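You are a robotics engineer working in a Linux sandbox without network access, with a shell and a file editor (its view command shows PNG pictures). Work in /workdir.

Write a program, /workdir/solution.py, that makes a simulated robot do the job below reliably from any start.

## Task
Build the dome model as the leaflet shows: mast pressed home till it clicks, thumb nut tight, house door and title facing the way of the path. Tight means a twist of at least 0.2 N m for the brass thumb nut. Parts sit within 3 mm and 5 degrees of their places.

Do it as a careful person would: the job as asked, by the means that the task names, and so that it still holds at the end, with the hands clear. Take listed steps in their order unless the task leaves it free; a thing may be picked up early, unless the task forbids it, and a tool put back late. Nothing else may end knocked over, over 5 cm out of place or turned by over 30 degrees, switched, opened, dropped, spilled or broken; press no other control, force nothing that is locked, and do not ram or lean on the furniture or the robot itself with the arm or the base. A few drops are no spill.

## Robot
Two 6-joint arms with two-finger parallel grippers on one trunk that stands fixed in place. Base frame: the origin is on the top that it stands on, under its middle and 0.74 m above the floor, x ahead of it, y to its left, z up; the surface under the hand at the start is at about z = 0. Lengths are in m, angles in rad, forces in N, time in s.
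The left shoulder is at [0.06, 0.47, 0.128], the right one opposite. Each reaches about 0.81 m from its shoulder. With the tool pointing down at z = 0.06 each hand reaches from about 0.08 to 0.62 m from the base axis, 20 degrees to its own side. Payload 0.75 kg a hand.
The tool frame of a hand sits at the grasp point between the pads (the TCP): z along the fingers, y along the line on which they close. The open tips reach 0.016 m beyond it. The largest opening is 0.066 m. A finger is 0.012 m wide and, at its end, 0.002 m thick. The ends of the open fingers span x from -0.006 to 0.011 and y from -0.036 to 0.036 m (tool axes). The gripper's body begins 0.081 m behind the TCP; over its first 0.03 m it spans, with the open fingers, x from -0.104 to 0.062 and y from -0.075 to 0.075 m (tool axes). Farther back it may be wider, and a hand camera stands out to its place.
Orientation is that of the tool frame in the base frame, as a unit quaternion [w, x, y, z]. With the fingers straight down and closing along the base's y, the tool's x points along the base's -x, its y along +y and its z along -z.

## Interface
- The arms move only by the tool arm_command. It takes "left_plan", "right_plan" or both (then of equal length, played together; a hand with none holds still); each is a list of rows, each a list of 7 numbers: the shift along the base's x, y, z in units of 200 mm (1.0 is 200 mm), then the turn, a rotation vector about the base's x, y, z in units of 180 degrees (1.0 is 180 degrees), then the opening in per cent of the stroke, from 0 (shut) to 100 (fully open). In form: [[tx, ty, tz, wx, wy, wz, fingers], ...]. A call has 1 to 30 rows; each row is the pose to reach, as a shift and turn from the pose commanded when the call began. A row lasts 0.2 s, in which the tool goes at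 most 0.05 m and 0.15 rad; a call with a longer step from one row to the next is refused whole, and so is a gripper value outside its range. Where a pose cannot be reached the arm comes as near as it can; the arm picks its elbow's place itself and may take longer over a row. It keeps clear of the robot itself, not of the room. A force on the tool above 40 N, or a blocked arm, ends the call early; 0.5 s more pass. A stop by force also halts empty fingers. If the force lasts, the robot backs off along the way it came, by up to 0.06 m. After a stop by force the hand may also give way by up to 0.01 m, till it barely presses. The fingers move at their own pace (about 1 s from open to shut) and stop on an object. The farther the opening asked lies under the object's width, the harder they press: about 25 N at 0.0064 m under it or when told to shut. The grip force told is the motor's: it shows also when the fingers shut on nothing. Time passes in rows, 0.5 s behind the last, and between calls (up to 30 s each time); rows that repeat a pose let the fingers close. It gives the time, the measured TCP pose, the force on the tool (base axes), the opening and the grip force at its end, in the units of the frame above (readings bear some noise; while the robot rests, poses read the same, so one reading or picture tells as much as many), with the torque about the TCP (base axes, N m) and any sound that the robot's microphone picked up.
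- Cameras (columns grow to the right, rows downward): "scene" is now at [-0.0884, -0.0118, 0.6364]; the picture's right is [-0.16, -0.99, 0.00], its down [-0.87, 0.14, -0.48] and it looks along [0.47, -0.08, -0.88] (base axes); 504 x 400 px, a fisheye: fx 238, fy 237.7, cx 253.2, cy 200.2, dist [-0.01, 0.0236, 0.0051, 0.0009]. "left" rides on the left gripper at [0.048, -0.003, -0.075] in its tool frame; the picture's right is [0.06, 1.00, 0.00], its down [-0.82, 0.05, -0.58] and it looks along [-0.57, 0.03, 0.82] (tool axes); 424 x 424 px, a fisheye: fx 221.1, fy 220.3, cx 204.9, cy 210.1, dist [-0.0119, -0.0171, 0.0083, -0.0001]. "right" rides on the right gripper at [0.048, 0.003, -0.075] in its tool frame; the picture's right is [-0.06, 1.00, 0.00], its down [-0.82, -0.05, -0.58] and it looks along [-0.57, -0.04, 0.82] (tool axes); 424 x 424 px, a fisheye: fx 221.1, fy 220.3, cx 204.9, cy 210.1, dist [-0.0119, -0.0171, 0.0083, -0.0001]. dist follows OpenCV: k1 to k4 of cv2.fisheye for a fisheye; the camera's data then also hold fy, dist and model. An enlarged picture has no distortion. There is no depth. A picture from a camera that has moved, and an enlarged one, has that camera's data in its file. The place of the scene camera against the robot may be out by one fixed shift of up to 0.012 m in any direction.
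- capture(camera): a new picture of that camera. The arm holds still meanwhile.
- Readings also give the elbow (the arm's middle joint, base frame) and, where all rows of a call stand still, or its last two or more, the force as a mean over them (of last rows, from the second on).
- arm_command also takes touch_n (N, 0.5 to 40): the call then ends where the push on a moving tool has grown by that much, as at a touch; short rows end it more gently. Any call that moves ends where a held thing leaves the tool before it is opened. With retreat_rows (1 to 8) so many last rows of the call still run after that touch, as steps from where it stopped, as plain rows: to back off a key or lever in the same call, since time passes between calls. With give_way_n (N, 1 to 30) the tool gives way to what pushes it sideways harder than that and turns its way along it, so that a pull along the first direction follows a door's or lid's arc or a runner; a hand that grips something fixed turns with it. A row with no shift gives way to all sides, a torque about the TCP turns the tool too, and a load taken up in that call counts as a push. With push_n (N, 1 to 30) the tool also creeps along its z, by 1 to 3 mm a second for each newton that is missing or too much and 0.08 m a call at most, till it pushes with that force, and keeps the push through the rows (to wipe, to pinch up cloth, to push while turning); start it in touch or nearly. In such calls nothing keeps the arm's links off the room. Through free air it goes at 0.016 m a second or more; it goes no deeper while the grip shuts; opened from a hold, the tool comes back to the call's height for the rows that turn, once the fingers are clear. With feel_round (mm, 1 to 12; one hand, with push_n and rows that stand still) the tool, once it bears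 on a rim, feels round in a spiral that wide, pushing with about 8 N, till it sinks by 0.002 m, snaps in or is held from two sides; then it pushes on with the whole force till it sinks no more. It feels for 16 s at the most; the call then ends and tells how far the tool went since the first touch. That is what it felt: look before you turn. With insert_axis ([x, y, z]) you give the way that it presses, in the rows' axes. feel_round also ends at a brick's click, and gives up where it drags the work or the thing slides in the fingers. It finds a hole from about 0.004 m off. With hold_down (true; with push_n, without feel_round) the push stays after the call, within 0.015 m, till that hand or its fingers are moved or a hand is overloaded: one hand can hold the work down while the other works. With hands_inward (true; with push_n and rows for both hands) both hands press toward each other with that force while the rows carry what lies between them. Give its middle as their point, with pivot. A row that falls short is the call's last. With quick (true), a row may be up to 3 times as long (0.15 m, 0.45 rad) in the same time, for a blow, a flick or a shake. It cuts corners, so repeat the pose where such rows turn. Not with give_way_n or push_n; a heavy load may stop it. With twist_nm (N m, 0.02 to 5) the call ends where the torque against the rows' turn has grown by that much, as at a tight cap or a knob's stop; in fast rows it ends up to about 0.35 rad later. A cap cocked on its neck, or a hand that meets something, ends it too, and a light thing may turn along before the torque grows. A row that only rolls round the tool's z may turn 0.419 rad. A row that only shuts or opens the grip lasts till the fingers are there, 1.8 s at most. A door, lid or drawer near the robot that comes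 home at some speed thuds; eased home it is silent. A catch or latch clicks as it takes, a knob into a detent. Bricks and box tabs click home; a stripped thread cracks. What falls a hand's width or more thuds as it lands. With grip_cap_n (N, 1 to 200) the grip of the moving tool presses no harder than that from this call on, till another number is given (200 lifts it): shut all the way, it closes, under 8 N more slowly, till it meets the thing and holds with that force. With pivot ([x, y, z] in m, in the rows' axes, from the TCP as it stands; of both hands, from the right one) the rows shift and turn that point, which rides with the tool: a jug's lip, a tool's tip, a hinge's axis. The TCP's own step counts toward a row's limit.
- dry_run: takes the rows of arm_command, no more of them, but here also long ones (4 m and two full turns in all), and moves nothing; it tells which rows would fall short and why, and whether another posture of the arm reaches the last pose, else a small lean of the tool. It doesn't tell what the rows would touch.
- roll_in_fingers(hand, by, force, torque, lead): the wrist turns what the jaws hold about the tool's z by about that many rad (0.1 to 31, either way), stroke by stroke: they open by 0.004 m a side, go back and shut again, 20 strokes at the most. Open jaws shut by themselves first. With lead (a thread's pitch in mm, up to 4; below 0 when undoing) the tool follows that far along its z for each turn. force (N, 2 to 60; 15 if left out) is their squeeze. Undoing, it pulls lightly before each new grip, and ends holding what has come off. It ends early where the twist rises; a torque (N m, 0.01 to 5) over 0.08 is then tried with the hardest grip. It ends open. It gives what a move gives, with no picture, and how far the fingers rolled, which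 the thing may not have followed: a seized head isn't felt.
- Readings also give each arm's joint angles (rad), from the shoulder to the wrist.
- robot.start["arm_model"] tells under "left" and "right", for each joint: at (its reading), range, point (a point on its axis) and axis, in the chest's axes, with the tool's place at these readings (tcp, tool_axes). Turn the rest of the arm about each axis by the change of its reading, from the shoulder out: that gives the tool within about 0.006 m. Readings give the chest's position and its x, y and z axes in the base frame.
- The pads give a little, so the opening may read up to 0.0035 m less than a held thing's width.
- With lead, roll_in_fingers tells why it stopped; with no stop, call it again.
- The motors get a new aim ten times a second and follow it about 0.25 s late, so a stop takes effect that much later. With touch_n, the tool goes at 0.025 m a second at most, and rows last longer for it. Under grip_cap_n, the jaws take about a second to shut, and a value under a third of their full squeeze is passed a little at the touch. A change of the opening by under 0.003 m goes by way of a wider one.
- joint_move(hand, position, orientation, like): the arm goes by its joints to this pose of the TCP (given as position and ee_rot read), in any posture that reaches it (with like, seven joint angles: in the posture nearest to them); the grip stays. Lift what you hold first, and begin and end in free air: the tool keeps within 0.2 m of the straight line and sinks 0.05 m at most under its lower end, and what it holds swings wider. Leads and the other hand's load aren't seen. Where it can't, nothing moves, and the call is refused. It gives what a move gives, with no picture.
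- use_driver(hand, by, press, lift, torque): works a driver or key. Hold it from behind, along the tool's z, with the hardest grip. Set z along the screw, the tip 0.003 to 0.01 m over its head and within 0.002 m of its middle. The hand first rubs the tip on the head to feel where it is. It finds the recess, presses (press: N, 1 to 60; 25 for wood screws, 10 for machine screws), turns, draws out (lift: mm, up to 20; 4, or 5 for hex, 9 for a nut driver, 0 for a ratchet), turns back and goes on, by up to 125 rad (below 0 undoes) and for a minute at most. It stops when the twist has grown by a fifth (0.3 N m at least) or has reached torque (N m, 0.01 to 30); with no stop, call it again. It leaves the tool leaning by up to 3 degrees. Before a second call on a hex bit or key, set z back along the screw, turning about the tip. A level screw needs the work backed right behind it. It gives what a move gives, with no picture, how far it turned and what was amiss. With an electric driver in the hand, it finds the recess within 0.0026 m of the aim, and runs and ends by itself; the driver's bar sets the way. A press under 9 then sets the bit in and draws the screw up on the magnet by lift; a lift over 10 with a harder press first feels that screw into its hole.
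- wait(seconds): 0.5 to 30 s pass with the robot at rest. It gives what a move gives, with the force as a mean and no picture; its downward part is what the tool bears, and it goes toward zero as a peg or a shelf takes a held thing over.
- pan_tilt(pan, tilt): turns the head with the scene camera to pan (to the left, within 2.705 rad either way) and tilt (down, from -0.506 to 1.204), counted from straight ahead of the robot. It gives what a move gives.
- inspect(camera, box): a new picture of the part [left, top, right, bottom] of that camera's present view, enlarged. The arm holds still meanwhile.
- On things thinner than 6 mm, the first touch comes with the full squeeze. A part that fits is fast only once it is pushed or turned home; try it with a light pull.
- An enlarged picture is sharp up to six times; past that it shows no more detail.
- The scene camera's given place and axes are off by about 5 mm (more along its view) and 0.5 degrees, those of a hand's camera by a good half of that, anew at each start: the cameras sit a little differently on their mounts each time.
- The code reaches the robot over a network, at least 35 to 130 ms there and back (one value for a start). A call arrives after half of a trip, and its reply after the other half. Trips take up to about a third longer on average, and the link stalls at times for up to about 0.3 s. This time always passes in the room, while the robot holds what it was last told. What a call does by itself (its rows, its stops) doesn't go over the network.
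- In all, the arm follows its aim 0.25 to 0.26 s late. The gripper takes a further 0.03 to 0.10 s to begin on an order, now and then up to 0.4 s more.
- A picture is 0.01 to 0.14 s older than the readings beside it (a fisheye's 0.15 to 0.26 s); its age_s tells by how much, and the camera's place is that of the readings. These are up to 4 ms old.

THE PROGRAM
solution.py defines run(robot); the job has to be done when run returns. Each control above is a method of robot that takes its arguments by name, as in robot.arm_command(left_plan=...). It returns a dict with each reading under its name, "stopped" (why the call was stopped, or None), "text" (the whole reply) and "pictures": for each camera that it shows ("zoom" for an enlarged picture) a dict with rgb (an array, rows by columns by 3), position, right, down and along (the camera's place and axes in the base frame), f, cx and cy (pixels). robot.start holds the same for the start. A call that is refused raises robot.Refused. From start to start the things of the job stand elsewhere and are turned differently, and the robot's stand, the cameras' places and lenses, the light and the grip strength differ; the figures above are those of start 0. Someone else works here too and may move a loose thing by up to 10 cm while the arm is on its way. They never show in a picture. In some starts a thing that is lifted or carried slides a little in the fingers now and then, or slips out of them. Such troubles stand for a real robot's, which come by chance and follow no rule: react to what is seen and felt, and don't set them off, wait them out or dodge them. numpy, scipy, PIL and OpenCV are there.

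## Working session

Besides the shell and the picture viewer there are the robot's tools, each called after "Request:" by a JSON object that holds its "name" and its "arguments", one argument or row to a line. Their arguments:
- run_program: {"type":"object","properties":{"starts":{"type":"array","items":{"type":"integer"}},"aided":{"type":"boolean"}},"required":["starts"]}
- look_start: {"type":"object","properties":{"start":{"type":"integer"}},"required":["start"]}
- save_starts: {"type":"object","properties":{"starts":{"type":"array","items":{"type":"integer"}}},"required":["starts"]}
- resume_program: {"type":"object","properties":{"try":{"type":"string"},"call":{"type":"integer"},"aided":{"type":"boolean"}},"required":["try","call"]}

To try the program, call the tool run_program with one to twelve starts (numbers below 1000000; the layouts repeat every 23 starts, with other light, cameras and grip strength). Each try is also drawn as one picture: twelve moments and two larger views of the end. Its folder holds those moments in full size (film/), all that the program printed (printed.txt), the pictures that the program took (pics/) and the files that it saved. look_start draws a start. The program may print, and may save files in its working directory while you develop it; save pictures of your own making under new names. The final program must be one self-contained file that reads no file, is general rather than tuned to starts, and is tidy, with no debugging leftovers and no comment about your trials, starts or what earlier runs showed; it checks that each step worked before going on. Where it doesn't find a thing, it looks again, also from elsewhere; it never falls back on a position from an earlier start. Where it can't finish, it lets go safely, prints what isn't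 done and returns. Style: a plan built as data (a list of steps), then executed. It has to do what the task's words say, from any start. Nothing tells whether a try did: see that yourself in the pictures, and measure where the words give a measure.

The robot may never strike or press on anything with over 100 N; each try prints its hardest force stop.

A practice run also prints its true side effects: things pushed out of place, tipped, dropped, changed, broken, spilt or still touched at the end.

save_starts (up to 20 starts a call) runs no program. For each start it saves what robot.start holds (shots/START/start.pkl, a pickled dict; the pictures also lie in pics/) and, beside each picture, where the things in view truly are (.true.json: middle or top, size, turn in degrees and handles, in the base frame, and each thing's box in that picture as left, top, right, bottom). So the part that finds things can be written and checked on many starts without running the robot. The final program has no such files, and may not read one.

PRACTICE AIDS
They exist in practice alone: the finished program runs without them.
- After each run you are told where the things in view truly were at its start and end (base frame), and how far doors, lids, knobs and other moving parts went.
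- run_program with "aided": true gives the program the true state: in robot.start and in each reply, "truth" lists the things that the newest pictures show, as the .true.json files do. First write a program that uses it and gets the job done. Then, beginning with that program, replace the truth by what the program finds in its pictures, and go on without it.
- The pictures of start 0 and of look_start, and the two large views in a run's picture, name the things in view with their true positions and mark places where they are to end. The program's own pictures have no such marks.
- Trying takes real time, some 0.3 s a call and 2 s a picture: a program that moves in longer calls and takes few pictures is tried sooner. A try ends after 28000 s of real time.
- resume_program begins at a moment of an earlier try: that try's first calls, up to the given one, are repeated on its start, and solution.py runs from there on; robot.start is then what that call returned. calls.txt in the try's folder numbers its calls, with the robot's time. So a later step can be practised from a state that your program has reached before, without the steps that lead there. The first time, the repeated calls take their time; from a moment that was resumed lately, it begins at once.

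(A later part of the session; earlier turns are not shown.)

```bash
cd /workdir && cat src/70_work.py
```

```text
# ---------------------------------------------------------------- the work

NEAR_ENOUGH, STRAIGHT_ENOUGH, TIGHT, TRIES, ROUNDS = 3 * MM, 5 * DEG, 0.2, 5, 3
LEAD, SPIN, SLIDE = MM / (2 * np.pi), 2.7, 40 * MM

# For the left hand: position, heading and lean of the poses from which its camera looks; the first is its rest.
LOOKOUTS = [((0.33, 0.4, 0.28), -95, 35), ((0.42, 0.3, 0.27), -30, 10), ((0.22, 0.28, 0.27), -120, 10),
            ((0.38, 0.1, 0.28), -45, 22), ((0.25, 0.08, 0.3), -140, 10)]


def mm(x=0.0, y=0.0, z=0.0):
    return shift(x * MM, y * MM, z * MM)


def lookout(arm, index):
    (x, y, z), facing, lean = LOOKOUTS[index]
    side = np.sign(arm.link.shoulder[1])
    return shift(x, side * y, z) @ turn_z(side * facing * DEG) @ turn_y((180 - lean) * DEG)


def sits_at(part, place):
    off, turn = part.kind.misfit(inv(world_of(place)) @ part.world)
    trace("check", part.name, np.r_[off / MM, turn / DEG])
    return norm(off) < NEAR_ENOUGH and turn < STRAIGHT_ENOUGH


class Builder:
    """The skills that the steps of the plan are made of."""

    def __init__(self, robot):
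        self.board, rack, holder = Thing("board", BOARD), Thing("rack", RACK), Thing("holder", HOLDER)
        things = [self.board, Thing("leaflet", LEAFLET), rack, holder,
                  Thing("mast", MAST, parent=holder), Thing("title", TITLE, mm(*HOLDER_TITLE_AT), holder),
                  *(Thing(f"rib {k + 1}", RIB, mm(0, y), rack) for k, y in enumerate(RACK_ROW)),
                  Thing("ring", RING), Thing("house", HOUSE), Thing("hub", HUB), Thing("disc", DISC), Thing("nut", NUT),
                  Thing("red tree", RED_TREE), Thing("green tree 1", GREEN_TREE), Thing("green tree 2", GREEN_TREE)]
        self.things, self.rig = {thing.name: thing for thing in things}, Rig(robot, things)
        self.trouble, self.tried, self.came_from, self.before, self.surplus = None, [], {}, {}, []
        self.slid = collections.defaultdict(lambda: np.zeros(3))

    # moving through free air

    def travel(self, arm, goal):
        path = way_to(self.rig, arm, goal)
        arm.forget_play()
        arm.follow(path, rest=2)

    def park(self, arm):
        """Takes the hand to the side, from where its camera watches the board."""
        if norm(gap_between(arm.hand.T, lookout(arm, 0))[:3]) > 0.06:
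            arm.opening = 0.0 if arm.held else STROKE
            self.travel(arm, lookout(arm, 0))
        if arm.adrift:
            arm.anchor()

    def back_off(self, arm):
        """Gets a hand clear of the work after some trouble."""
        if arm.held and arm.has_lost_hold():
            arm.held.attach(None)
            arm.held.known, arm.held = False, None
        if room_of(self.rig, [arm.held]).round_load(arm, arm.q) < 0.7 * ROOMY:
            if arm.held:
                arm.withdraw(0.045 * UP, -UP)
            else:
                arm.open_to(max(arm.opening, arm.gap + 14 * MM))
                arm.withdraw(-0.045 * arm.hand.T[:3, 2], -UP)

    # finding things

    def survey(self):
        """Finds everything with the scene camera, and sets all three cameras right against the board."""
        rig = self.rig
        for arm in rig.arms:
            self.park(arm)
        view = rig.camera.whole()
        if not rig.find(self.board, rig.camera, view, spread(15, 15, 1, 6)):
            raise Trouble("the board is not in view")
        rig.true_up_scene(self.board)
        for thing in rig.things[1:]:
            if thing.parent is None:
                rig.find(thing, rig.camera, view)
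        for arm in rig.arms:
            if rig.fit([arm.camera.whole()], rig.stands(), {}, [self.board], reaches=(44, 16, 6, 3), tries=40):
                raise Trouble(f"the {arm.side} camera does not find the board")
        rig.outset = rig.latest = rig.snapshot()

    def look_round(self, part):
        """With the arms out of the way, finds again what is no longer where it was; the part is checked as well."""
        rig = self.rig
        for arm in rig.arms:
            self.park(arm)
        things = [thing for thing in rig.things if thing.parent is None or thing is part]
        things = [thing for thing in things if not (thing.fast or rig.holder_of(thing))]
        rig.latest = rig.snapshot()
        for stands in (True, False):
            lost = [thing for thing in things if (thing.kind in STANDS) == stands and not (thing.known and rig.still_there(thing))]
            for thing in lost:
                thing.known = False
            for thing in lost:
                if not (thing is part and part in self.before and rig.find_fallen(part, self.before[part])
                        or rig.find(thing, rig.camera, rig.latest.view)):
                    thing.known = bool(thing.parent) and thing.parent.known

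    def hunt(self, thing):
        """Looks for a thing that the scene camera does not show, with the hands' cameras, from several places."""
        rig = self.rig
        for index, arm in itertools.product(range(len(LOOKOUTS)), rig.arms):
            if index and (arm.held or strain(arm, lookout(arm, index)) == np.inf):
                continue
            self.park(rig.other(arm))
            self.travel(arm, lookout(arm, index))
            view = arm.camera.whole()
            rig.fit([view], rig.stands(), {}, [], reaches=(24, 10, 4))
            if rig.find(thing, arm.camera, view):
                return
        raise Trouble(f"the {thing.name} is nowhere to be seen")

    # picking up

    def close_in(self, part, arm, grasp):
        """Brings the open hand from its stand-off to the part, guided by the cameras, and shuts it."""
        def goal(back):
            return part.world @ grasp.T @ shift(z=-back)

        def look():
            focus = np.vstack([ball(apply(goal(0), PAD), 0.045), ball(part.middle, min(part.kind.radius, 0.05))])
            self.rig.look(arm, [part], focus)

        look()
        arm.move(goal(0.034), rest=2)
        look()
        arm.line_up(goal(0.02), [PAD], goal(0)[:3, 2], 1.2 * MM, 2 * DEG)
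        arm.creep(goal(0), [PAD], goal(0)[:3, 2])
        trace("near", part.name, gap_between(goal(0), arm.hand.T) / U)
        arm.grip(part, grasp)

    def take(self, part, arm, grasp):
        self.tried.append((arm, part.world @ grasp.T))
        self.park(self.rig.other(arm))
        arm.opening = spare_for(grasp.width)
        self.travel(arm, part.world @ grasp.T @ shift(z=-grasp.stand_off))
        self.close_in(part, arm, grasp)
        self.tried.pop()

    def pick_up(self, part, route):
        arm, grasp, *_ = route.next_leg()
        rise = route.rise(route.places[0])
        self.take(part, arm, grasp)
        now = inv(arm.hand.T) @ part.world @ grasp.T @ shift(*PAD)
        centred = pose(swing(now[:3, 1], Y) @ now[:3, :3], now[:3, 3] * (1, 0, 1))
        self.came_from[part], arm.held = Place(part.parent, part.T), part
        part.parent, part.T = arm.hand, centred @ inv(grasp.T @ shift(*PAD))
        arm.withdraw(rise * UP, arm.hand.T[:3, 2])

    # putting in

    def put(self, part, route):
        """Carries the held part to the next place of its route and lowers it there; returns that place."""
        arm, _, place, like = route.next_leg()
        kind, way = part.kind, -place.base.world[:3, 2] if place.base else -UP
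        entry, needed = (kind.entry, [part, place.base]) if place.base else (0, [part])

        def goal(up):
            return shift(*-way * up) @ world_of(place) @ like @ inv(part.T)

        def look():
            focus = np.vstack([ball(point, 0.03) for point in (*apply(world_of(place), kind.marks), part.middle)])
            if arm.has_lost_hold():
                raise Trouble(f"the {part.name} has slipped from the fingers")
            self.rig.look(arm, needed, focus)

        self.tried.append((arm, goal(0)))
        self.park(self.rig.other(arm))
        self.travel(arm, goal(max(route.rise(place), entry + 0.025)))
        if arm.adrift:
            arm.anchor()
        look()
        for attempt in range(3):
            arm.move(goal(entry + 16 * MM), rest=2)
            look()
            marks = apply(inv(goal(0)) @ world_of(place), kind.marks)
            arm.line_up(goal(entry + 6 * MM), marks, way, kind.play if place.base else 3 * MM)
            height = arm.creep(goal(0), marks, way, 4 * MM)
            look()
            off, turn = kind.misfit(inv(world_of(place)) @ part.world)
            trace("lowered", part.name, round(height / MM, 1), np.r_[off / MM, turn / DEG])
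            if not place.base or off[2] < kind.drive + 2.5 * MM and norm(off[:2]) < 4 * MM:
                self.tried.pop()
                return place
            arm.withdraw(-way * (entry - height + 20 * MM), way)
        raise Trouble(f"the {part.name} does not go in")

    def let_go(self, arm, place):
        part = arm.held
        if part:
            arm.slide(3 * MM * UP)
            part.attach(place.base, world_of(place) if part.fast else None)
            arm.held = None
        gap, back = min(spare_for(arm.grasp.width), arm.gap + 14 * MM), -arm.grasp.stand_off * arm.hand.T[:3, 2]
        if part and not place.base:
            room, poses = room_of(self.rig, [part]), [shift(*back * k / 2) @ arm.hand.T for k in range(3)]
            gap += 18 * MM * all(room.round_hand(T, gap + 18 * MM) > 5 * MM for T in poses)
        arm.open_to(gap)
        arm.withdraw(back, -UP)

    def press(self, arm):
        """Pushes down in small steps till the mast's catch is heard to take, then eases off."""
        top, pushed = arm.hand.at[2], 0.0
        while not self.rig.latched and pushed < 35 * MM:
            arm.slide(-3 * MM * UP)
            pushed += 3 * MM
        arm.slide(max(0, pushed - (top - arm.hand.at[2]) - 3 * MM) * UP)

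    def press_home(self, arm, place):
        self.press(arm)
        if not self.rig.latched:
            raise Trouble("the mast has not clicked")
        self.things["mast"].fast = True
        self.let_go(arm, place)

    def height_of(self, nut, arm, place):
        self.rig.look(arm, [nut, place.base], ball(nut.middle, 0.04))
        off, turn = NUT.misfit(inv(world_of(place)) @ nut.world)
        trace("nut", np.r_[off / MM, turn / DEG], "hand", (inv(world_of(place)) @ arm.hand.T)[:3, 3] / MM)
        return off[2]

    def grip_again(self, nut, arm, place):
        """Lets go of the nut, rolls back and grips it anew; returns the twist that the joint takes by itself."""
        arm.open_to(arm.grasp.width + 12 * MM)
        arm.roll(-SPIN - 0.15 - arm.spin)
        idle = arm.roll(0.25)
        self.height_of(nut, arm, place)
        now, seat = inv(world_of(place)) @ arm.hand.T, inv(world_of(place)) @ nut.world
        upright = pose(swing(now[:3, 2], -UP) @ now[:3, :3], UP * (seat[2, 3] + NUT.pinches[0][0][2] + PAD[2]))
        if norm((now - upright)[:2, 3]) > 2 * MM or abs((now - upright)[2, 3]) > 2.5 * MM:
            arm.withdraw(0.034 * UP, -UP)
            self.close_in(nut, arm, arm.grasp._replace(T=inv(seat) @ upright))
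        else:
            arm.grip(nut, arm.grasp)
        return idle

    def wring(self, arm, height, idle, last):
        """One stroke on the nut, in small steps near its seat; returns the most twist that the fingers gave it.

        A tight nut works its way out of fingers that slip on it and drags the mast aside, so they slip only a little.
        """
        twists, least_gap, slipped = [last], arm.gap - 1.2 * MM, 0.0
        while arm.spin < SPIN - 0.1 and arm.gap > least_gap and slipped < 0.55:
            stiff = height < 2 * MM and (twists[-1] > TIGHT / 2 or max(twists) > 0.75 * TIGHT)
            angle = min(0.1 if stiff else 0.3 if height < 2 * MM else 1.2, SPIN - arm.spin)
            twists.append(abs(arm.roll(angle, angle * LEAD) - idle))
            height, slipped = height - angle * LEAD, slipped + angle * stiff
        trace("wring", round(idle, 2), np.array(twists) * 100)
        return max(twists[1:], default=0)

    def screw_down(self, arm, place):
        """Turns the nut stroke by stroke, watching it sink, till it has stood well over a tight twist more than once.

        If the mast is heard to pop out of its catch meanwhile, it is pressed home again by the nut.
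        """
        nut, twist = self.things["nut"], 0
        nut.attach(place.base)
        arm.held, nut.fast, start = None, True, self.height_of(nut, arm, place)
        idles = [arm.roll(0.12) if start > 2.5 * MM else self.grip_again(nut, arm, place)]
        for stroke in range(30):
            if not self.rig.latched:
                self.press(arm)
                self.rig.latched = True
            height = self.height_of(nut, arm, place)
            if stroke > 3 and height > max(start, NUT.drive) - 1.2 * MM:
                nut.fast = False
                raise Trouble("the nut does not catch the thread")
            twist = self.wring(arm, height, np.median(idles), twist)
            if twist > 1.05 * TIGHT and height < 2.5 * MM:
                self.surplus.append(twist - TIGHT)
                if self.rig.latched and (len(self.surplus) > 4 or len(self.surplus) > 1 and sum(self.surplus) > TIGHT):
                    return self.let_go(arm, place)
            idles.append(self.grip_again(nut, arm, place))
        raise Trouble("the nut does not get tight")

    def check(self, part, place, arm):
        """Looks at the part that the hand has just left; returns whether it sits at the place."""
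        self.rig.look(arm, [part], ball(part.middle, part.kind.radius + 0.015), [place.base] * bool(place.base))
        return sits_at(part, place)

    # whole steps

    def places_for(self, step):
        """The step's free seats, the one that is farthest for the nearer arm first, and its waiting places."""
        part, base = self.things[step.part], self.things[step.base]
        taken = [thing.at for thing in self.rig.riders(base) if thing.kind is part.kind and thing is not part]
        free = [Place(base, T) for T in step.seats if all(norm((base.world @ T)[:3, 3] - at) > 0.02 for at in taken)]
        shoulder = min((arm.link.shoulder for arm in self.rig.arms), key=lambda point: norm(point - part.at))
        return sorted(free, key=lambda place: -norm(world_of(place)[:3, 3] - shoulder)) + [Place(base, T) for T in step.waits]

    def best_slide(self, step):
        """The stand, its shift, the arm and the grasp of the slide that opens the best route for the step's part."""
        part, options = self.things[step.part], []

        def cost_after(stand, by):
            load = {thing: thing.T for thing in self.rig.known() if not thing.parent and stand.bears(thing.middle)}
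            for thing, T in load.items():
                thing.T = shift(*by) @ T
            seat, *sockets = self.places_for(step)
            cost = Route(self.rig, part, seat, sockets).best()[0]
            for thing, T in load.items():
                thing.T = T
            return cost

        if cost_after(self.board, 0 * UP) < np.inf:
            return None
        for stand, length, angle in itertools.product(self.rig.stands(), (0.6 * SLIDE, 0.8 * SLIDE, SLIDE), np.arange(0, 360, 22.5)):
            by = length * (stand.world @ turn_z(angle * DEG))[:3, 0]
            if (stand is self.board or stand.bears(part.middle)) and norm(self.slid[stand] + by) < SLIDE + MM:
                cost, arm, grasp = hold_for_sliding(self.rig, stand, by)
                if arm:
                    options.append((0.3 * cost + 2 * length / SLIDE + cost_after(stand, by), stand, by, arm, grasp))
        trace("slides", [(round(o[0], 1), o[1].name, o[2] / MM, o[3].side) for o in sorted(options, key=FIRST)[:3]])
        return next((option[1:] for option in sorted(options, key=FIRST) if option[0] < np.inf), None)

    def make_room(self, step):
        """Where no route is open, slides the board or the part's stand by a few centimetres; tells whether it did."""
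        slide = self.best_slide(step)
        if slide:
            stand, by, arm, grasp = slide
            self.take(stand, arm, grasp)
            start, pulled, moved = stand.at, np.zeros(3), np.zeros(3)
            first = arm.hand.at
            while norm(by - moved) > 4 * MM and norm(pulled - moved) < 60 * MM and norm(pulled) < 100 * MM:
                pull = unit(by - moved) * min(10 * MM, norm(by - moved))
                arm.slide(pull)
                pulled, moved = pulled + pull, (arm.hand.at - first) * (1, 1, 0)
                trace("   pull", pulled / MM, moved / MM, self.rig.robot.last[arm.side + "_wrist_force"])
            stand.T = shift(*moved) @ stand.T
            self.slid[stand] += moved
            arm.slide(moved - pulled)
            self.let_go(arm, None)
            self.look_round(self.things[step.part])
            self.slid[stand] += stand.at - start - moved
        return bool(slide)

    def fit_part(self, step, spare):
        """Takes the step's part to its seat, by way of other places where one grasp will not do."""
        part = self.things[step.part]
        for thing in (self.things[step.base], part):
            if not thing.known:
                self.hunt(thing.chain()[-1])
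        seat, *sockets = self.places_for(step)
        for leg in range(5):
            if part.parent is None:
                part.settle()
            for arm in self.rig.arms:
                if not arm.held:
                    self.park(arm)
            if leg or part not in self.before:
                self.before[part] = self.rig.snapshot()
            back = [self.came_from[part]] if self.rig.holder_of(part) else []
            route = Route(self.rig, part, seat, sockets + back, self.tried[1:], spare)
            if part.fast:
                (arm, grasp, *_), place = route.next_leg(), seat
                self.take(part, arm, grasp)
            else:
                if not self.rig.holder_of(part):
                    self.pick_up(part, route)
                arm, place = self.rig.holder_of(part), self.put(part, route)
            (step.finish if place is seat else Builder.let_go)(self, arm, place)
            if self.check(part, place, arm) and place is seat:
                return
        raise Trouble(f"the {part.name} does not sit in its place")

    def carry_out(self, step):
        """Tries one step a few times, looking afresh after each trouble; tells whether it is done."""
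        self.tried.clear()
        for attempt in range(TRIES):
            try:
                for arm in self.rig.arms * bool(self.trouble):
                    self.back_off(arm)
                if not self.rig.outset:
                    self.survey()
                elif self.trouble:
                    self.look_round(self.things[step.part])
                cramped = attempt and isinstance(self.trouble, NoRoute) and not self.make_room(step)
                self.fit_part(step, SPARE / 2 if cramped else SPARE)
            except Exception as trouble:
                trace("TROUBLE", trouble if isinstance(trouble, Trouble) else traceback.format_exc())
                self.trouble = trouble
            else:
                self.trouble = None
                return True
        self.clear_hands()
        return False

    def still_holds(self, step):
        """Whether the step's part is still in its place; if not, the next step begins by looking afresh."""
        part, seats = self.things[step.part], [Place(self.things[step.base], T) for T in step.seats]
        try:
            if not self.check(part, min(seats, key=lambda seat: norm(world_of(seat)[:3, 3] - part.at)), self.rig.arms[0]):
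                raise Trouble(f"the {part.name} has not stayed in its place")
        except Trouble as trouble:
            trace("TROUBLE", trouble)
            self.trouble = trouble
            return False
        return True

    def put_aside(self, arm):
        """Sets the held part down where it came from, or else lowers it onto whatever is under it."""
        part = arm.held
        try:
            place = self.put(part, Route(self.rig, part, self.came_from[part]))
        except Trouble:
            place = Place(None, part.world)
            arm.creep(shift(z=-apply(part.world, part.shape.points)[:, 2].min()) @ arm.hand.T, [PAD], -UP)
        self.let_go(arm, place)

    def clear_hands(self):
        """Puts back whatever is still held and takes both hands away from the work."""
        for arm in self.rig.arms:
                self.back_off(arm)
                if arm.held:
                    self.put_aside(arm)
                self.park(arm)
```

```bash
cd /workdir && cat src/50_rig.py
```

```text
# ---------------------------------------------------------------- what is where

ON_TABLE, ROUGHLY, ASKEW = spread(1.5, 0.15, 0.04, 0.4), spread(6, 1.2, 1, 5), spread(4, 3, 12, 8)
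LOOSE, SEATED, FAST = spread(2.5, 1.5, 1.5, 4), spread(0.7, 1.5, 1.5, 2.5), spread(0.1, 0.1, 0.15, 0.2)
IN_FINGERS = np.diag([2.5 * MM, 0.4 * MM, 2.5 * MM, 1.2 * DEG, 4 * DEG, 1.1 * DEG]) ** 2
STANDS = {BOARD: 20 * MM, RACK: 9 * MM, HOLDER: 9 * MM}
Sighting = collections.namedtuple("Sighting", "merit support score T")
Snapshot = collections.namedtuple("Snapshot", "view poses")


class Thing(Body):
    """A body of a known kind.

    known: it has been found. fast: it can no longer be lifted. missed_at: where a close look has not shown it.
    twin_lead: by how many points of its edges the last looks have favoured its twin.
    """

    def __init__(self, name, kind, T=None, parent=None):
        super().__init__(name, kind.shape, T, parent)
        self.kind, self.known, self.fast, self.missed_at, self.twin_lead = kind, False, False, [], 0

    @property
    def middle(self):
        return apply(self.world, self.kind.middle)

    def bears(self, point):
        """Whether the point lies over this thing."""
        local, points = apply(inv(self.world), point), self.shape.points
        return ((local > points.min(0)) & (local < points.max(0)))[:2].all()

    def loosely(self, cov):
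        """The covariance in its own axes of a spread that is meant about its middle, in upright axes."""
        return spread_about(pose(self.world[:3, :3].T, self.kind.middle), cov)

    def settle(self):
        """Lays a loose thing level where it is nearly so, and keeps it out of the table."""
        for up in (self.T[:3, :3] @ rest[2, :3] for rest in self.kind.rests):
            if angle_between(up, UP) < 5 * DEG:
                self.T = pose(swing(up, UP) @ self.T[:3, :3], self.middle) @ shift(*-self.kind.middle)
        self.T = shift(z=max(0, -apply(self.T, self.shape.points)[:, 2].min())) @ self.T


class Rig:
    """The robot, and what its cameras have told of the things round it; latched: the mast's catch was last heard to take."""

    def __init__(self, robot, things):
        self.robot, self.things = robot, things
        self.latched, self.views, self.outset, self.latest = False, [], None, None
        self.arms = [Arm(self, side) for side in ("left", "right")]
        self.camera = Camera(self, "scene")
        self.stand = Body("robot", Shape(stand_faces([arm.link.shoulder for arm in self.arms])))
        for arm in self.arms:
            self.true_up_camera(arm)

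    def call(self, name, **arguments):
        try:
            reply = getattr(self.robot, name)(**arguments)
        except self.robot.Refused as refusal:
            raise Trouble(f"{name} was refused: {refusal}") from refusal
        for sound in re.findall("snap|click|pop", str(reply.get("heard"))):
            self.latched = sound != "pop"
        if "left_position" in reply:
            for arm in self.arms:
                arm.read(reply)
        return reply

    def other(self, arm):
        return self.arms[arm is self.arms[0]]

    def holder_of(self, thing):
        return next((arm for arm in self.arms if arm.held is thing), None)

    def known(self):
        return [thing for thing in self.things if thing.known]

    def riders(self, thing):
        """The things that stand in or on this one."""
        return [other for other in self.things if thing in other.chain()[1:]]

    def scene(self):
        return self.known() + [body for arm in self.arms for body in (arm.hand, *arm.fingers.values())]

    def slack(self, thing):
        """How far a thing may be from where it was last seen."""
        if thing.kind in STANDS:
            return ON_TABLE
        if self.holder_of(thing):
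            return spread_about(inv(thing.T) @ shift(*PAD), IN_FINGERS)
        return FAST if thing.fast and thing.kind is MAST else SEATED if thing.parent else thing.loosely(LOOSE)

    def fit(self, views, wanted, free, needed, least=0.4, **options):
        """A fit that is kept only where it bears out the needed bodies; the hands that took part learn from it."""
        arms = [arm for arm in self.arms if any(arm.hand in body.chain() for body in wanted + [v.eye for v in views])]
        free = {**{arm.hand: arm.doubt() for arm in arms}, **free}
        before = [body.T for body in free]
        fit = Fit(views, wanted, free, self.scene(), **options)
        missed = [body for body in needed if fit.support(body) < least]
        trace_fit(self, fit, views, before, missed)
        if missed:
            for body, T in zip(free, before):
                body.T = T
        else:
            for arm in arms:
                arm.learn(fit.doubt(arm.hand))
        return missed

    def look(self, arm, needed, focus, also=()):
        """Looks with all three cameras and sets the poses right; it is trouble if a needed thing is not there."""
        views = [arm.camera.whole(), self.camera.close_up(focus), self.other(arm).camera.close_up(focus)]
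        self.views = views = [view for view in views if view]
        stands = [stand for stand in self.stands() if norm(stand.at - focus.mean(0)) < 0.35]
        wanted = list(dict.fromkeys([*needed, *also, *stands]))
        free = {thing: self.slack(thing) for thing in wanted}
        missed = (self.fit(views, wanted, free, needed, reaches=(14, 7, 4))
                  and self.fit(views, wanted, {thing: 6 * cov for thing, cov in free.items()}, needed, reaches=(36, 12, 4), tries=20))
        if missed == [arm.held]:
            believed = arm.held.T
            self.find_in_fingers(arm.held)
            missed = self.fit(views, wanted, free, needed, 0.5, reaches=(14, 7, 4))
            arm.held.T = believed if missed else arm.held.T
        if missed:
            missed[0].missed_at.append(missed[0].middle)
            raise Trouble(f"the {missed[0].name} is not where it was")
        part = needed[0]
        if part.kind in FRONTS and self.is_reversed(part):
            part.T = part.T @ turn_z(np.pi)
            raise Trouble(f"the {part.name} faces the other way")
        if part.kind in TWINS and part.parent in (None, arm.hand) and self.is_twin(part):
            part.T, part.twin_lead = part.T @ TWINS[part.kind], 0
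            raise Trouble(f"the {part.name} is turned otherwise")

    def is_twin(self, thing):
        """Whether the last few looks have borne out the edges of the thing's twin clearly better than its own."""
        T = thing.T
        for turn, sign in ((np.eye(4), -1), (TWINS[thing.kind], 1)):
            thing.T = T @ turn
            thing.twin_lead += sign * np.where(Fit(self.views, [thing], {thing: FAST}, self.scene(), (4,)).hit, 1, -1).sum()
        thing.T, thing.twin_lead = T, max(0, thing.twin_lead)
        return thing.twin_lead > 20

    def tones_on(self, view, T, points):
        """The tones that the view shows at points of a wall which faces toward -y at this pose, if it shows them."""
        to_eye = inv(view.eye.world)
        tris = np.concatenate([apply(to_eye @ body.world, body.shape.tris) for body in self.scene() if body is not view.eye.parent])
        points = apply(to_eye @ T, points)
        pixels, free = view.project(points), first_hits(tris, unit(points))[0] > np.linalg.norm(points, axis=1) - 1.5 * MM
        shown = view.inside(pixels) & free & (unit(points) @ (to_eye @ T)[:3, 1] > 0.25)
        return tone(view.colours(pixels[shown])) if shown.mean() > 0.5 else None

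    def is_reversed(self, thing):
        """Whether the newest views show the thing's front where its back should be, or the other way round."""
        (*patches, judge), votes = FRONTS[thing.kind], 0
        for view, (turn, sign) in itertools.product(self.views, ((0, 1), (np.pi, -1))):
            tones = [self.tones_on(view, thing.world @ turn_z(turn), patch) for patch in patches]
            if all(patch is not None for patch in tones):
                votes += sign * judge(*tones)
        return votes < 0

    def find_in_fingers(self, part):
        """Tries in the newest views whether a held part has swung or slid between the pads."""
        def tried(T):
            part.T = T
            fit = Fit(self.views, [part], {part: self.slack(part)}, self.scene(), (14, 7, 4))
            return fit.support(part) ** 2 * fit.hit.sum(), part.T

        poses = [shift(*PAD + slid * UP) @ turn_y(angle * DEG) @ shift(*-PAD) @ part.T
                 for angle in range(-90, 91, 15) for slid in (0, 8 * MM)]
        part.T = max(map(tried, poses), key=FIRST)[1]

    def still_there(self, thing):
        """Checks with the scene camera that a thing is about where it was, unless a close look has just denied it."""
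        if not thing.parent and any(norm(place - thing.middle) < MM for place in thing.missed_at):
            return False
        group, close = [thing] + self.riders(thing), self.camera.close_up(ball(thing.middle, 1.3 * thing.kind.radius))
        slack = self.slack(thing) if thing.parent else thing.loosely(4 * ON_TABLE if thing.kind in STANDS else ROUGHLY)
        least = 0.45 if thing.parent and not thing.missed_at else 0.6
        return close and not self.fit([close], group, {thing: slack}, [thing], least, reaches=(16, 8, 4))

    def snapshot(self):
        return Snapshot(self.camera.whole(), {body: body.world for body in self.scene()})

    def is_scenery(self, thing, T):
        """Whether what is taken for the thing at this pose has been there from the outset, when the thing was elsewhere."""
        was = self.outset and self.outset.poses.get(thing)
        if was is None or norm(apply(was, thing.kind.middle) - apply(T, thing.kind.middle)) < 0.7 * thing.kind.radius:
            return False
        pixels = self.latest.view.pixels(apply(T, thing.shape.cloud()))
        return at_pixels(changes(self.outset.view, self.latest.view), pixels).mean() < 0.3

    def true_up_camera(self, arm):
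        """Finds how a hand's camera sits on its mount, from the fingers in its picture."""
        eye, tips = arm.camera.eye, Body("fingertips", T=shift(z=16 * MM), parent=arm.hand)
        eye.attach(tips)
        Fit([arm.camera.lens], list(arm.fingers.values()), {tips: spread(3, 3, 0.8, 0.8)}, reaches=(20, 10, 5, 3), tries=12)
        eye.attach(arm.hand)

    def true_up_scene(self, board):
        """Sets the scene camera's pose so that the board lies flat on the table."""
        corners = apply(board.world, rectangle(130, 110, 0) * MM)
        views = [self.camera.close_up(ball(corner, 0.1)) for corner in corners]
        if self.fit(views, [board], {board: ROUGHLY}, [board], reaches=(12, 6, 3)):
            raise Trouble("the board is not seen clearly")
        flat = shift(*board.at[:2], STANDS[BOARD]) @ turn_z(heading(board.T[:, 0]))
        self.camera.eye.T, board.T = flat @ inv(board.T) @ self.camera.eye.T, flat

    def stands(self):
        return [thing for thing in self.known() if thing.kind in STANDS]

    def level_at(self, point, thing):
        if thing.kind in STANDS:
            return 0.0
        return next((STANDS[stand.kind] for stand in self.stands() if stand.bears(point)), 0.0)

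    def covers(self, thing):
        """The triangles of known things that hide the thing or may be taken for it; flat ground is not among them."""
        covers = [np.zeros((0, 3, 3))]
        for other in self.known():
            tris = apply(other.world, other.shape.tris)
            if thing.kind not in STANDS and (other.kind in STANDS or other.kind is LEAFLET):
                high = tris[..., 2].mean(1) > 0.7 * thing.kind.height + 0.02 * (other.kind in STANDS)
                tris = tris[high | (other.shape.paints == PAINT["orange"]).all(1)]
            covers.append(tris)
        return np.concatenate(covers)

    def sightings(self, thing, camera, view, doubt):
        """Searches the camera's whole view for the thing, and tries the likeliest places close up, one by one."""
        kind, group = thing.kind, [thing] + self.riders(thing)
        balance, covers = white_balance(view), self.covers(thing)

        def fitted(close, score, T, cov=doubt):
            thing.attach(None, T)
            fit = Fit([close], group, {thing: thing.loosely(cov)}, self.scene(), (20, 8, 4))
            support = fit.hit.sum() / (len(fit.hit) + 8)
            misses = sum(norm(place - thing.middle) < 20 * MM for place in thing.missed_at)
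            return Sighting(support + 0.7 * score - 0.15 * misses, support, score, thing.T)

        search = Search(view, balance, group, covers)
        rough = [max((found[0] for found in search.guesses(spot, self.level_at(spot, thing))), key=FIRST)
                 for spot in search.spots(7)]
        for _, T in sorted(rough, key=FIRST, reverse=True)[:4]:
            spot = apply(T, kind.middle)
            close = camera.close_up(ball(spot, 1.4 * kind.radius))
            if close:
                search = Search(close, balance * exposure(view, close), group, covers)
                best = max((fitted(close, *guess) for found in search.guesses(spot, self.level_at(spot, thing))
                            for guess in distinct(found, 6 // len(kind.lies))), key=FIRST)
                if kind.pinches and kind not in STANDS and best.support < 0.75 and best.score > 0.5:
                    askew = fitted(close, best.score, fitted(close, best.score, best.T, ASKEW).T, ASKEW)
                    best = askew if askew.support > best.support + 0.1 else best
                beside = [best.T @ shift(y=side * 34 * MM) for side in (1, -1) if kind is RACK]
                yield max([best] + [fitted(close, best.score, T) for T in beside], key=FIRST)

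    def find(self, thing, camera, view, doubt=ROUGHLY):
        """Sets the thing, with what stands in it, where the camera shows it; tells whether it does."""
        group, parent, best = [thing] + self.riders(thing), thing.parent, Sighting(0, 0, 0, thing.world)
        for member in group:
            member.known = False
        for seen in self.sightings(thing, camera, view, doubt):
            trace("find", thing.name, thing.middle / MM, round(heading(seen.T[:, 0]) / DEG), seen.T[2, :3], f'{seen.support:.2f}/{seen.score:.2f}')
            if seen.support > 0.55 and seen.score > 0.2 and seen.merit > 0.78 and not self.is_scenery(thing, seen.T):
                best = max(best, seen, key=FIRST)
            if best.merit > 1.1:
                break
        thing.attach(None if best.merit else parent, best.T)
        for member in group:
            member.known = best.merit > 0
        return thing.known

    def change_since(self, earlier, part, paints):
        """The map of what is new in the latest snapshot (below zero: it cannot tell), and where the part is likeliest."""
        view = self.latest.view
        new = changes(earlier.view, view)
        new[silhouette(view, apply(earlier.poses[part], part.shape.tris), 2)] = -1
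        heat = np.where(new < 0, 0.15, np.maximum(new - 0.3, 0))
        for body, shot in itertools.product(set(self.scene()) - set(self.things), (earlier, self.latest)):
            hidden = silhouette(view, apply(shot.poses[body], body.shape.tris), 10)
            new[hidden], heat[hidden] = -1, 0
        tones, ground = tone(view.smooth * white_balance(view)), view.on_level(np.indices(view.size).T, 0.03)
        heat *= np.max([likeness(tones, paint) for paint in paints if paint.sum() > 120], axis=0)
        heat *= np.exp(-np.linalg.norm((ground - part.middle)[..., :2], axis=-1) / 0.3) * (np.abs(ground[..., 1]) < 0.62)
        width = 0.6 * part.kind.radius * view.focal[0] / 0.7
        return new, ground.reshape(-1, 3)[cv2.GaussianBlur(heat, (0, 0), width).argmax()]

    def find_fallen(self, part, earlier):
        """Searches with all three cameras for the part where the scene has changed since the earlier snapshot."""
        view, aspects, kind, before = self.latest.view, Aspects(part.kind), part.kind, (part.parent, part.T)
        new, spot = self.change_since(earlier, part, aspects.paints)
        close = self.camera.close_up(ball(spot, 1.8 * kind.radius + 0.01))
        if not close:
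            return False
        witnesses = [Witness(close, white_balance(view) * exposure(view, close), aspects.paints, self.scene(),
                             lambda pixels: at_pixels(new, view.project(close.rays(pixels))))]
        for side in (arm.camera.whole() for arm in self.arms):
            self.fit([side], self.stands(), {}, [], reaches=(24, 10, 4))
            witnesses.append(Witness(side, white_balance(side), aspects.paints, self.scene()))
        sharp = witnesses[0].sharp.max(0)
        good = np.argwhere(sharp >= sharp.max() - 0.5 * abs(sharp.max()))[:, ::-1] * witnesses[0].step
        places = np.vstack([close.on_level(good, z) for z in np.arange(0, 0.16, 0.01)])
        found = distinct(aspects.likeliest(witnesses, places), 8)
        trace_dbg(witnesses, found)
        views = [close] + [arm.camera.close_up(ball(apply(found[0][1], kind.middle), 1.4 * kind.radius)) for arm in self.arms]
        views, sightings = [view for view in views if view], []
        for score, T in found + [(0, earlier.poses[part])]:
            part.attach(None, T)
            for _ in range(2):
                fit = Fit(views, [part], {part: part.loosely(ASKEW)}, self.scene(), (20, 8, 4))
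            sightings.append(Sighting(fit.support(part) + 0.2 * score / max(found[0][0], 0.1), fit.support(part), score, part.T))
            trace("fallen", part.name, part.middle / MM, part.T[2, :3], f'{fit.support(part):.2f}/{score:.2f}', fit.hit.sum())
        best = max(sightings, key=FIRST)
        part.known = best.support > 0.6
        part.parent, part.T = (None, best.T) if part.known else before
        return part.known


def distinct(found, count):
    """The first few of these scored poses that are turned differently."""
    kept = []
    for score, T in found:
        if len(kept) < count and all(norm(rotvec(inv(T) @ other)) > 0.3 for _, other in kept):
            kept.append((score, T))
    return kept
```

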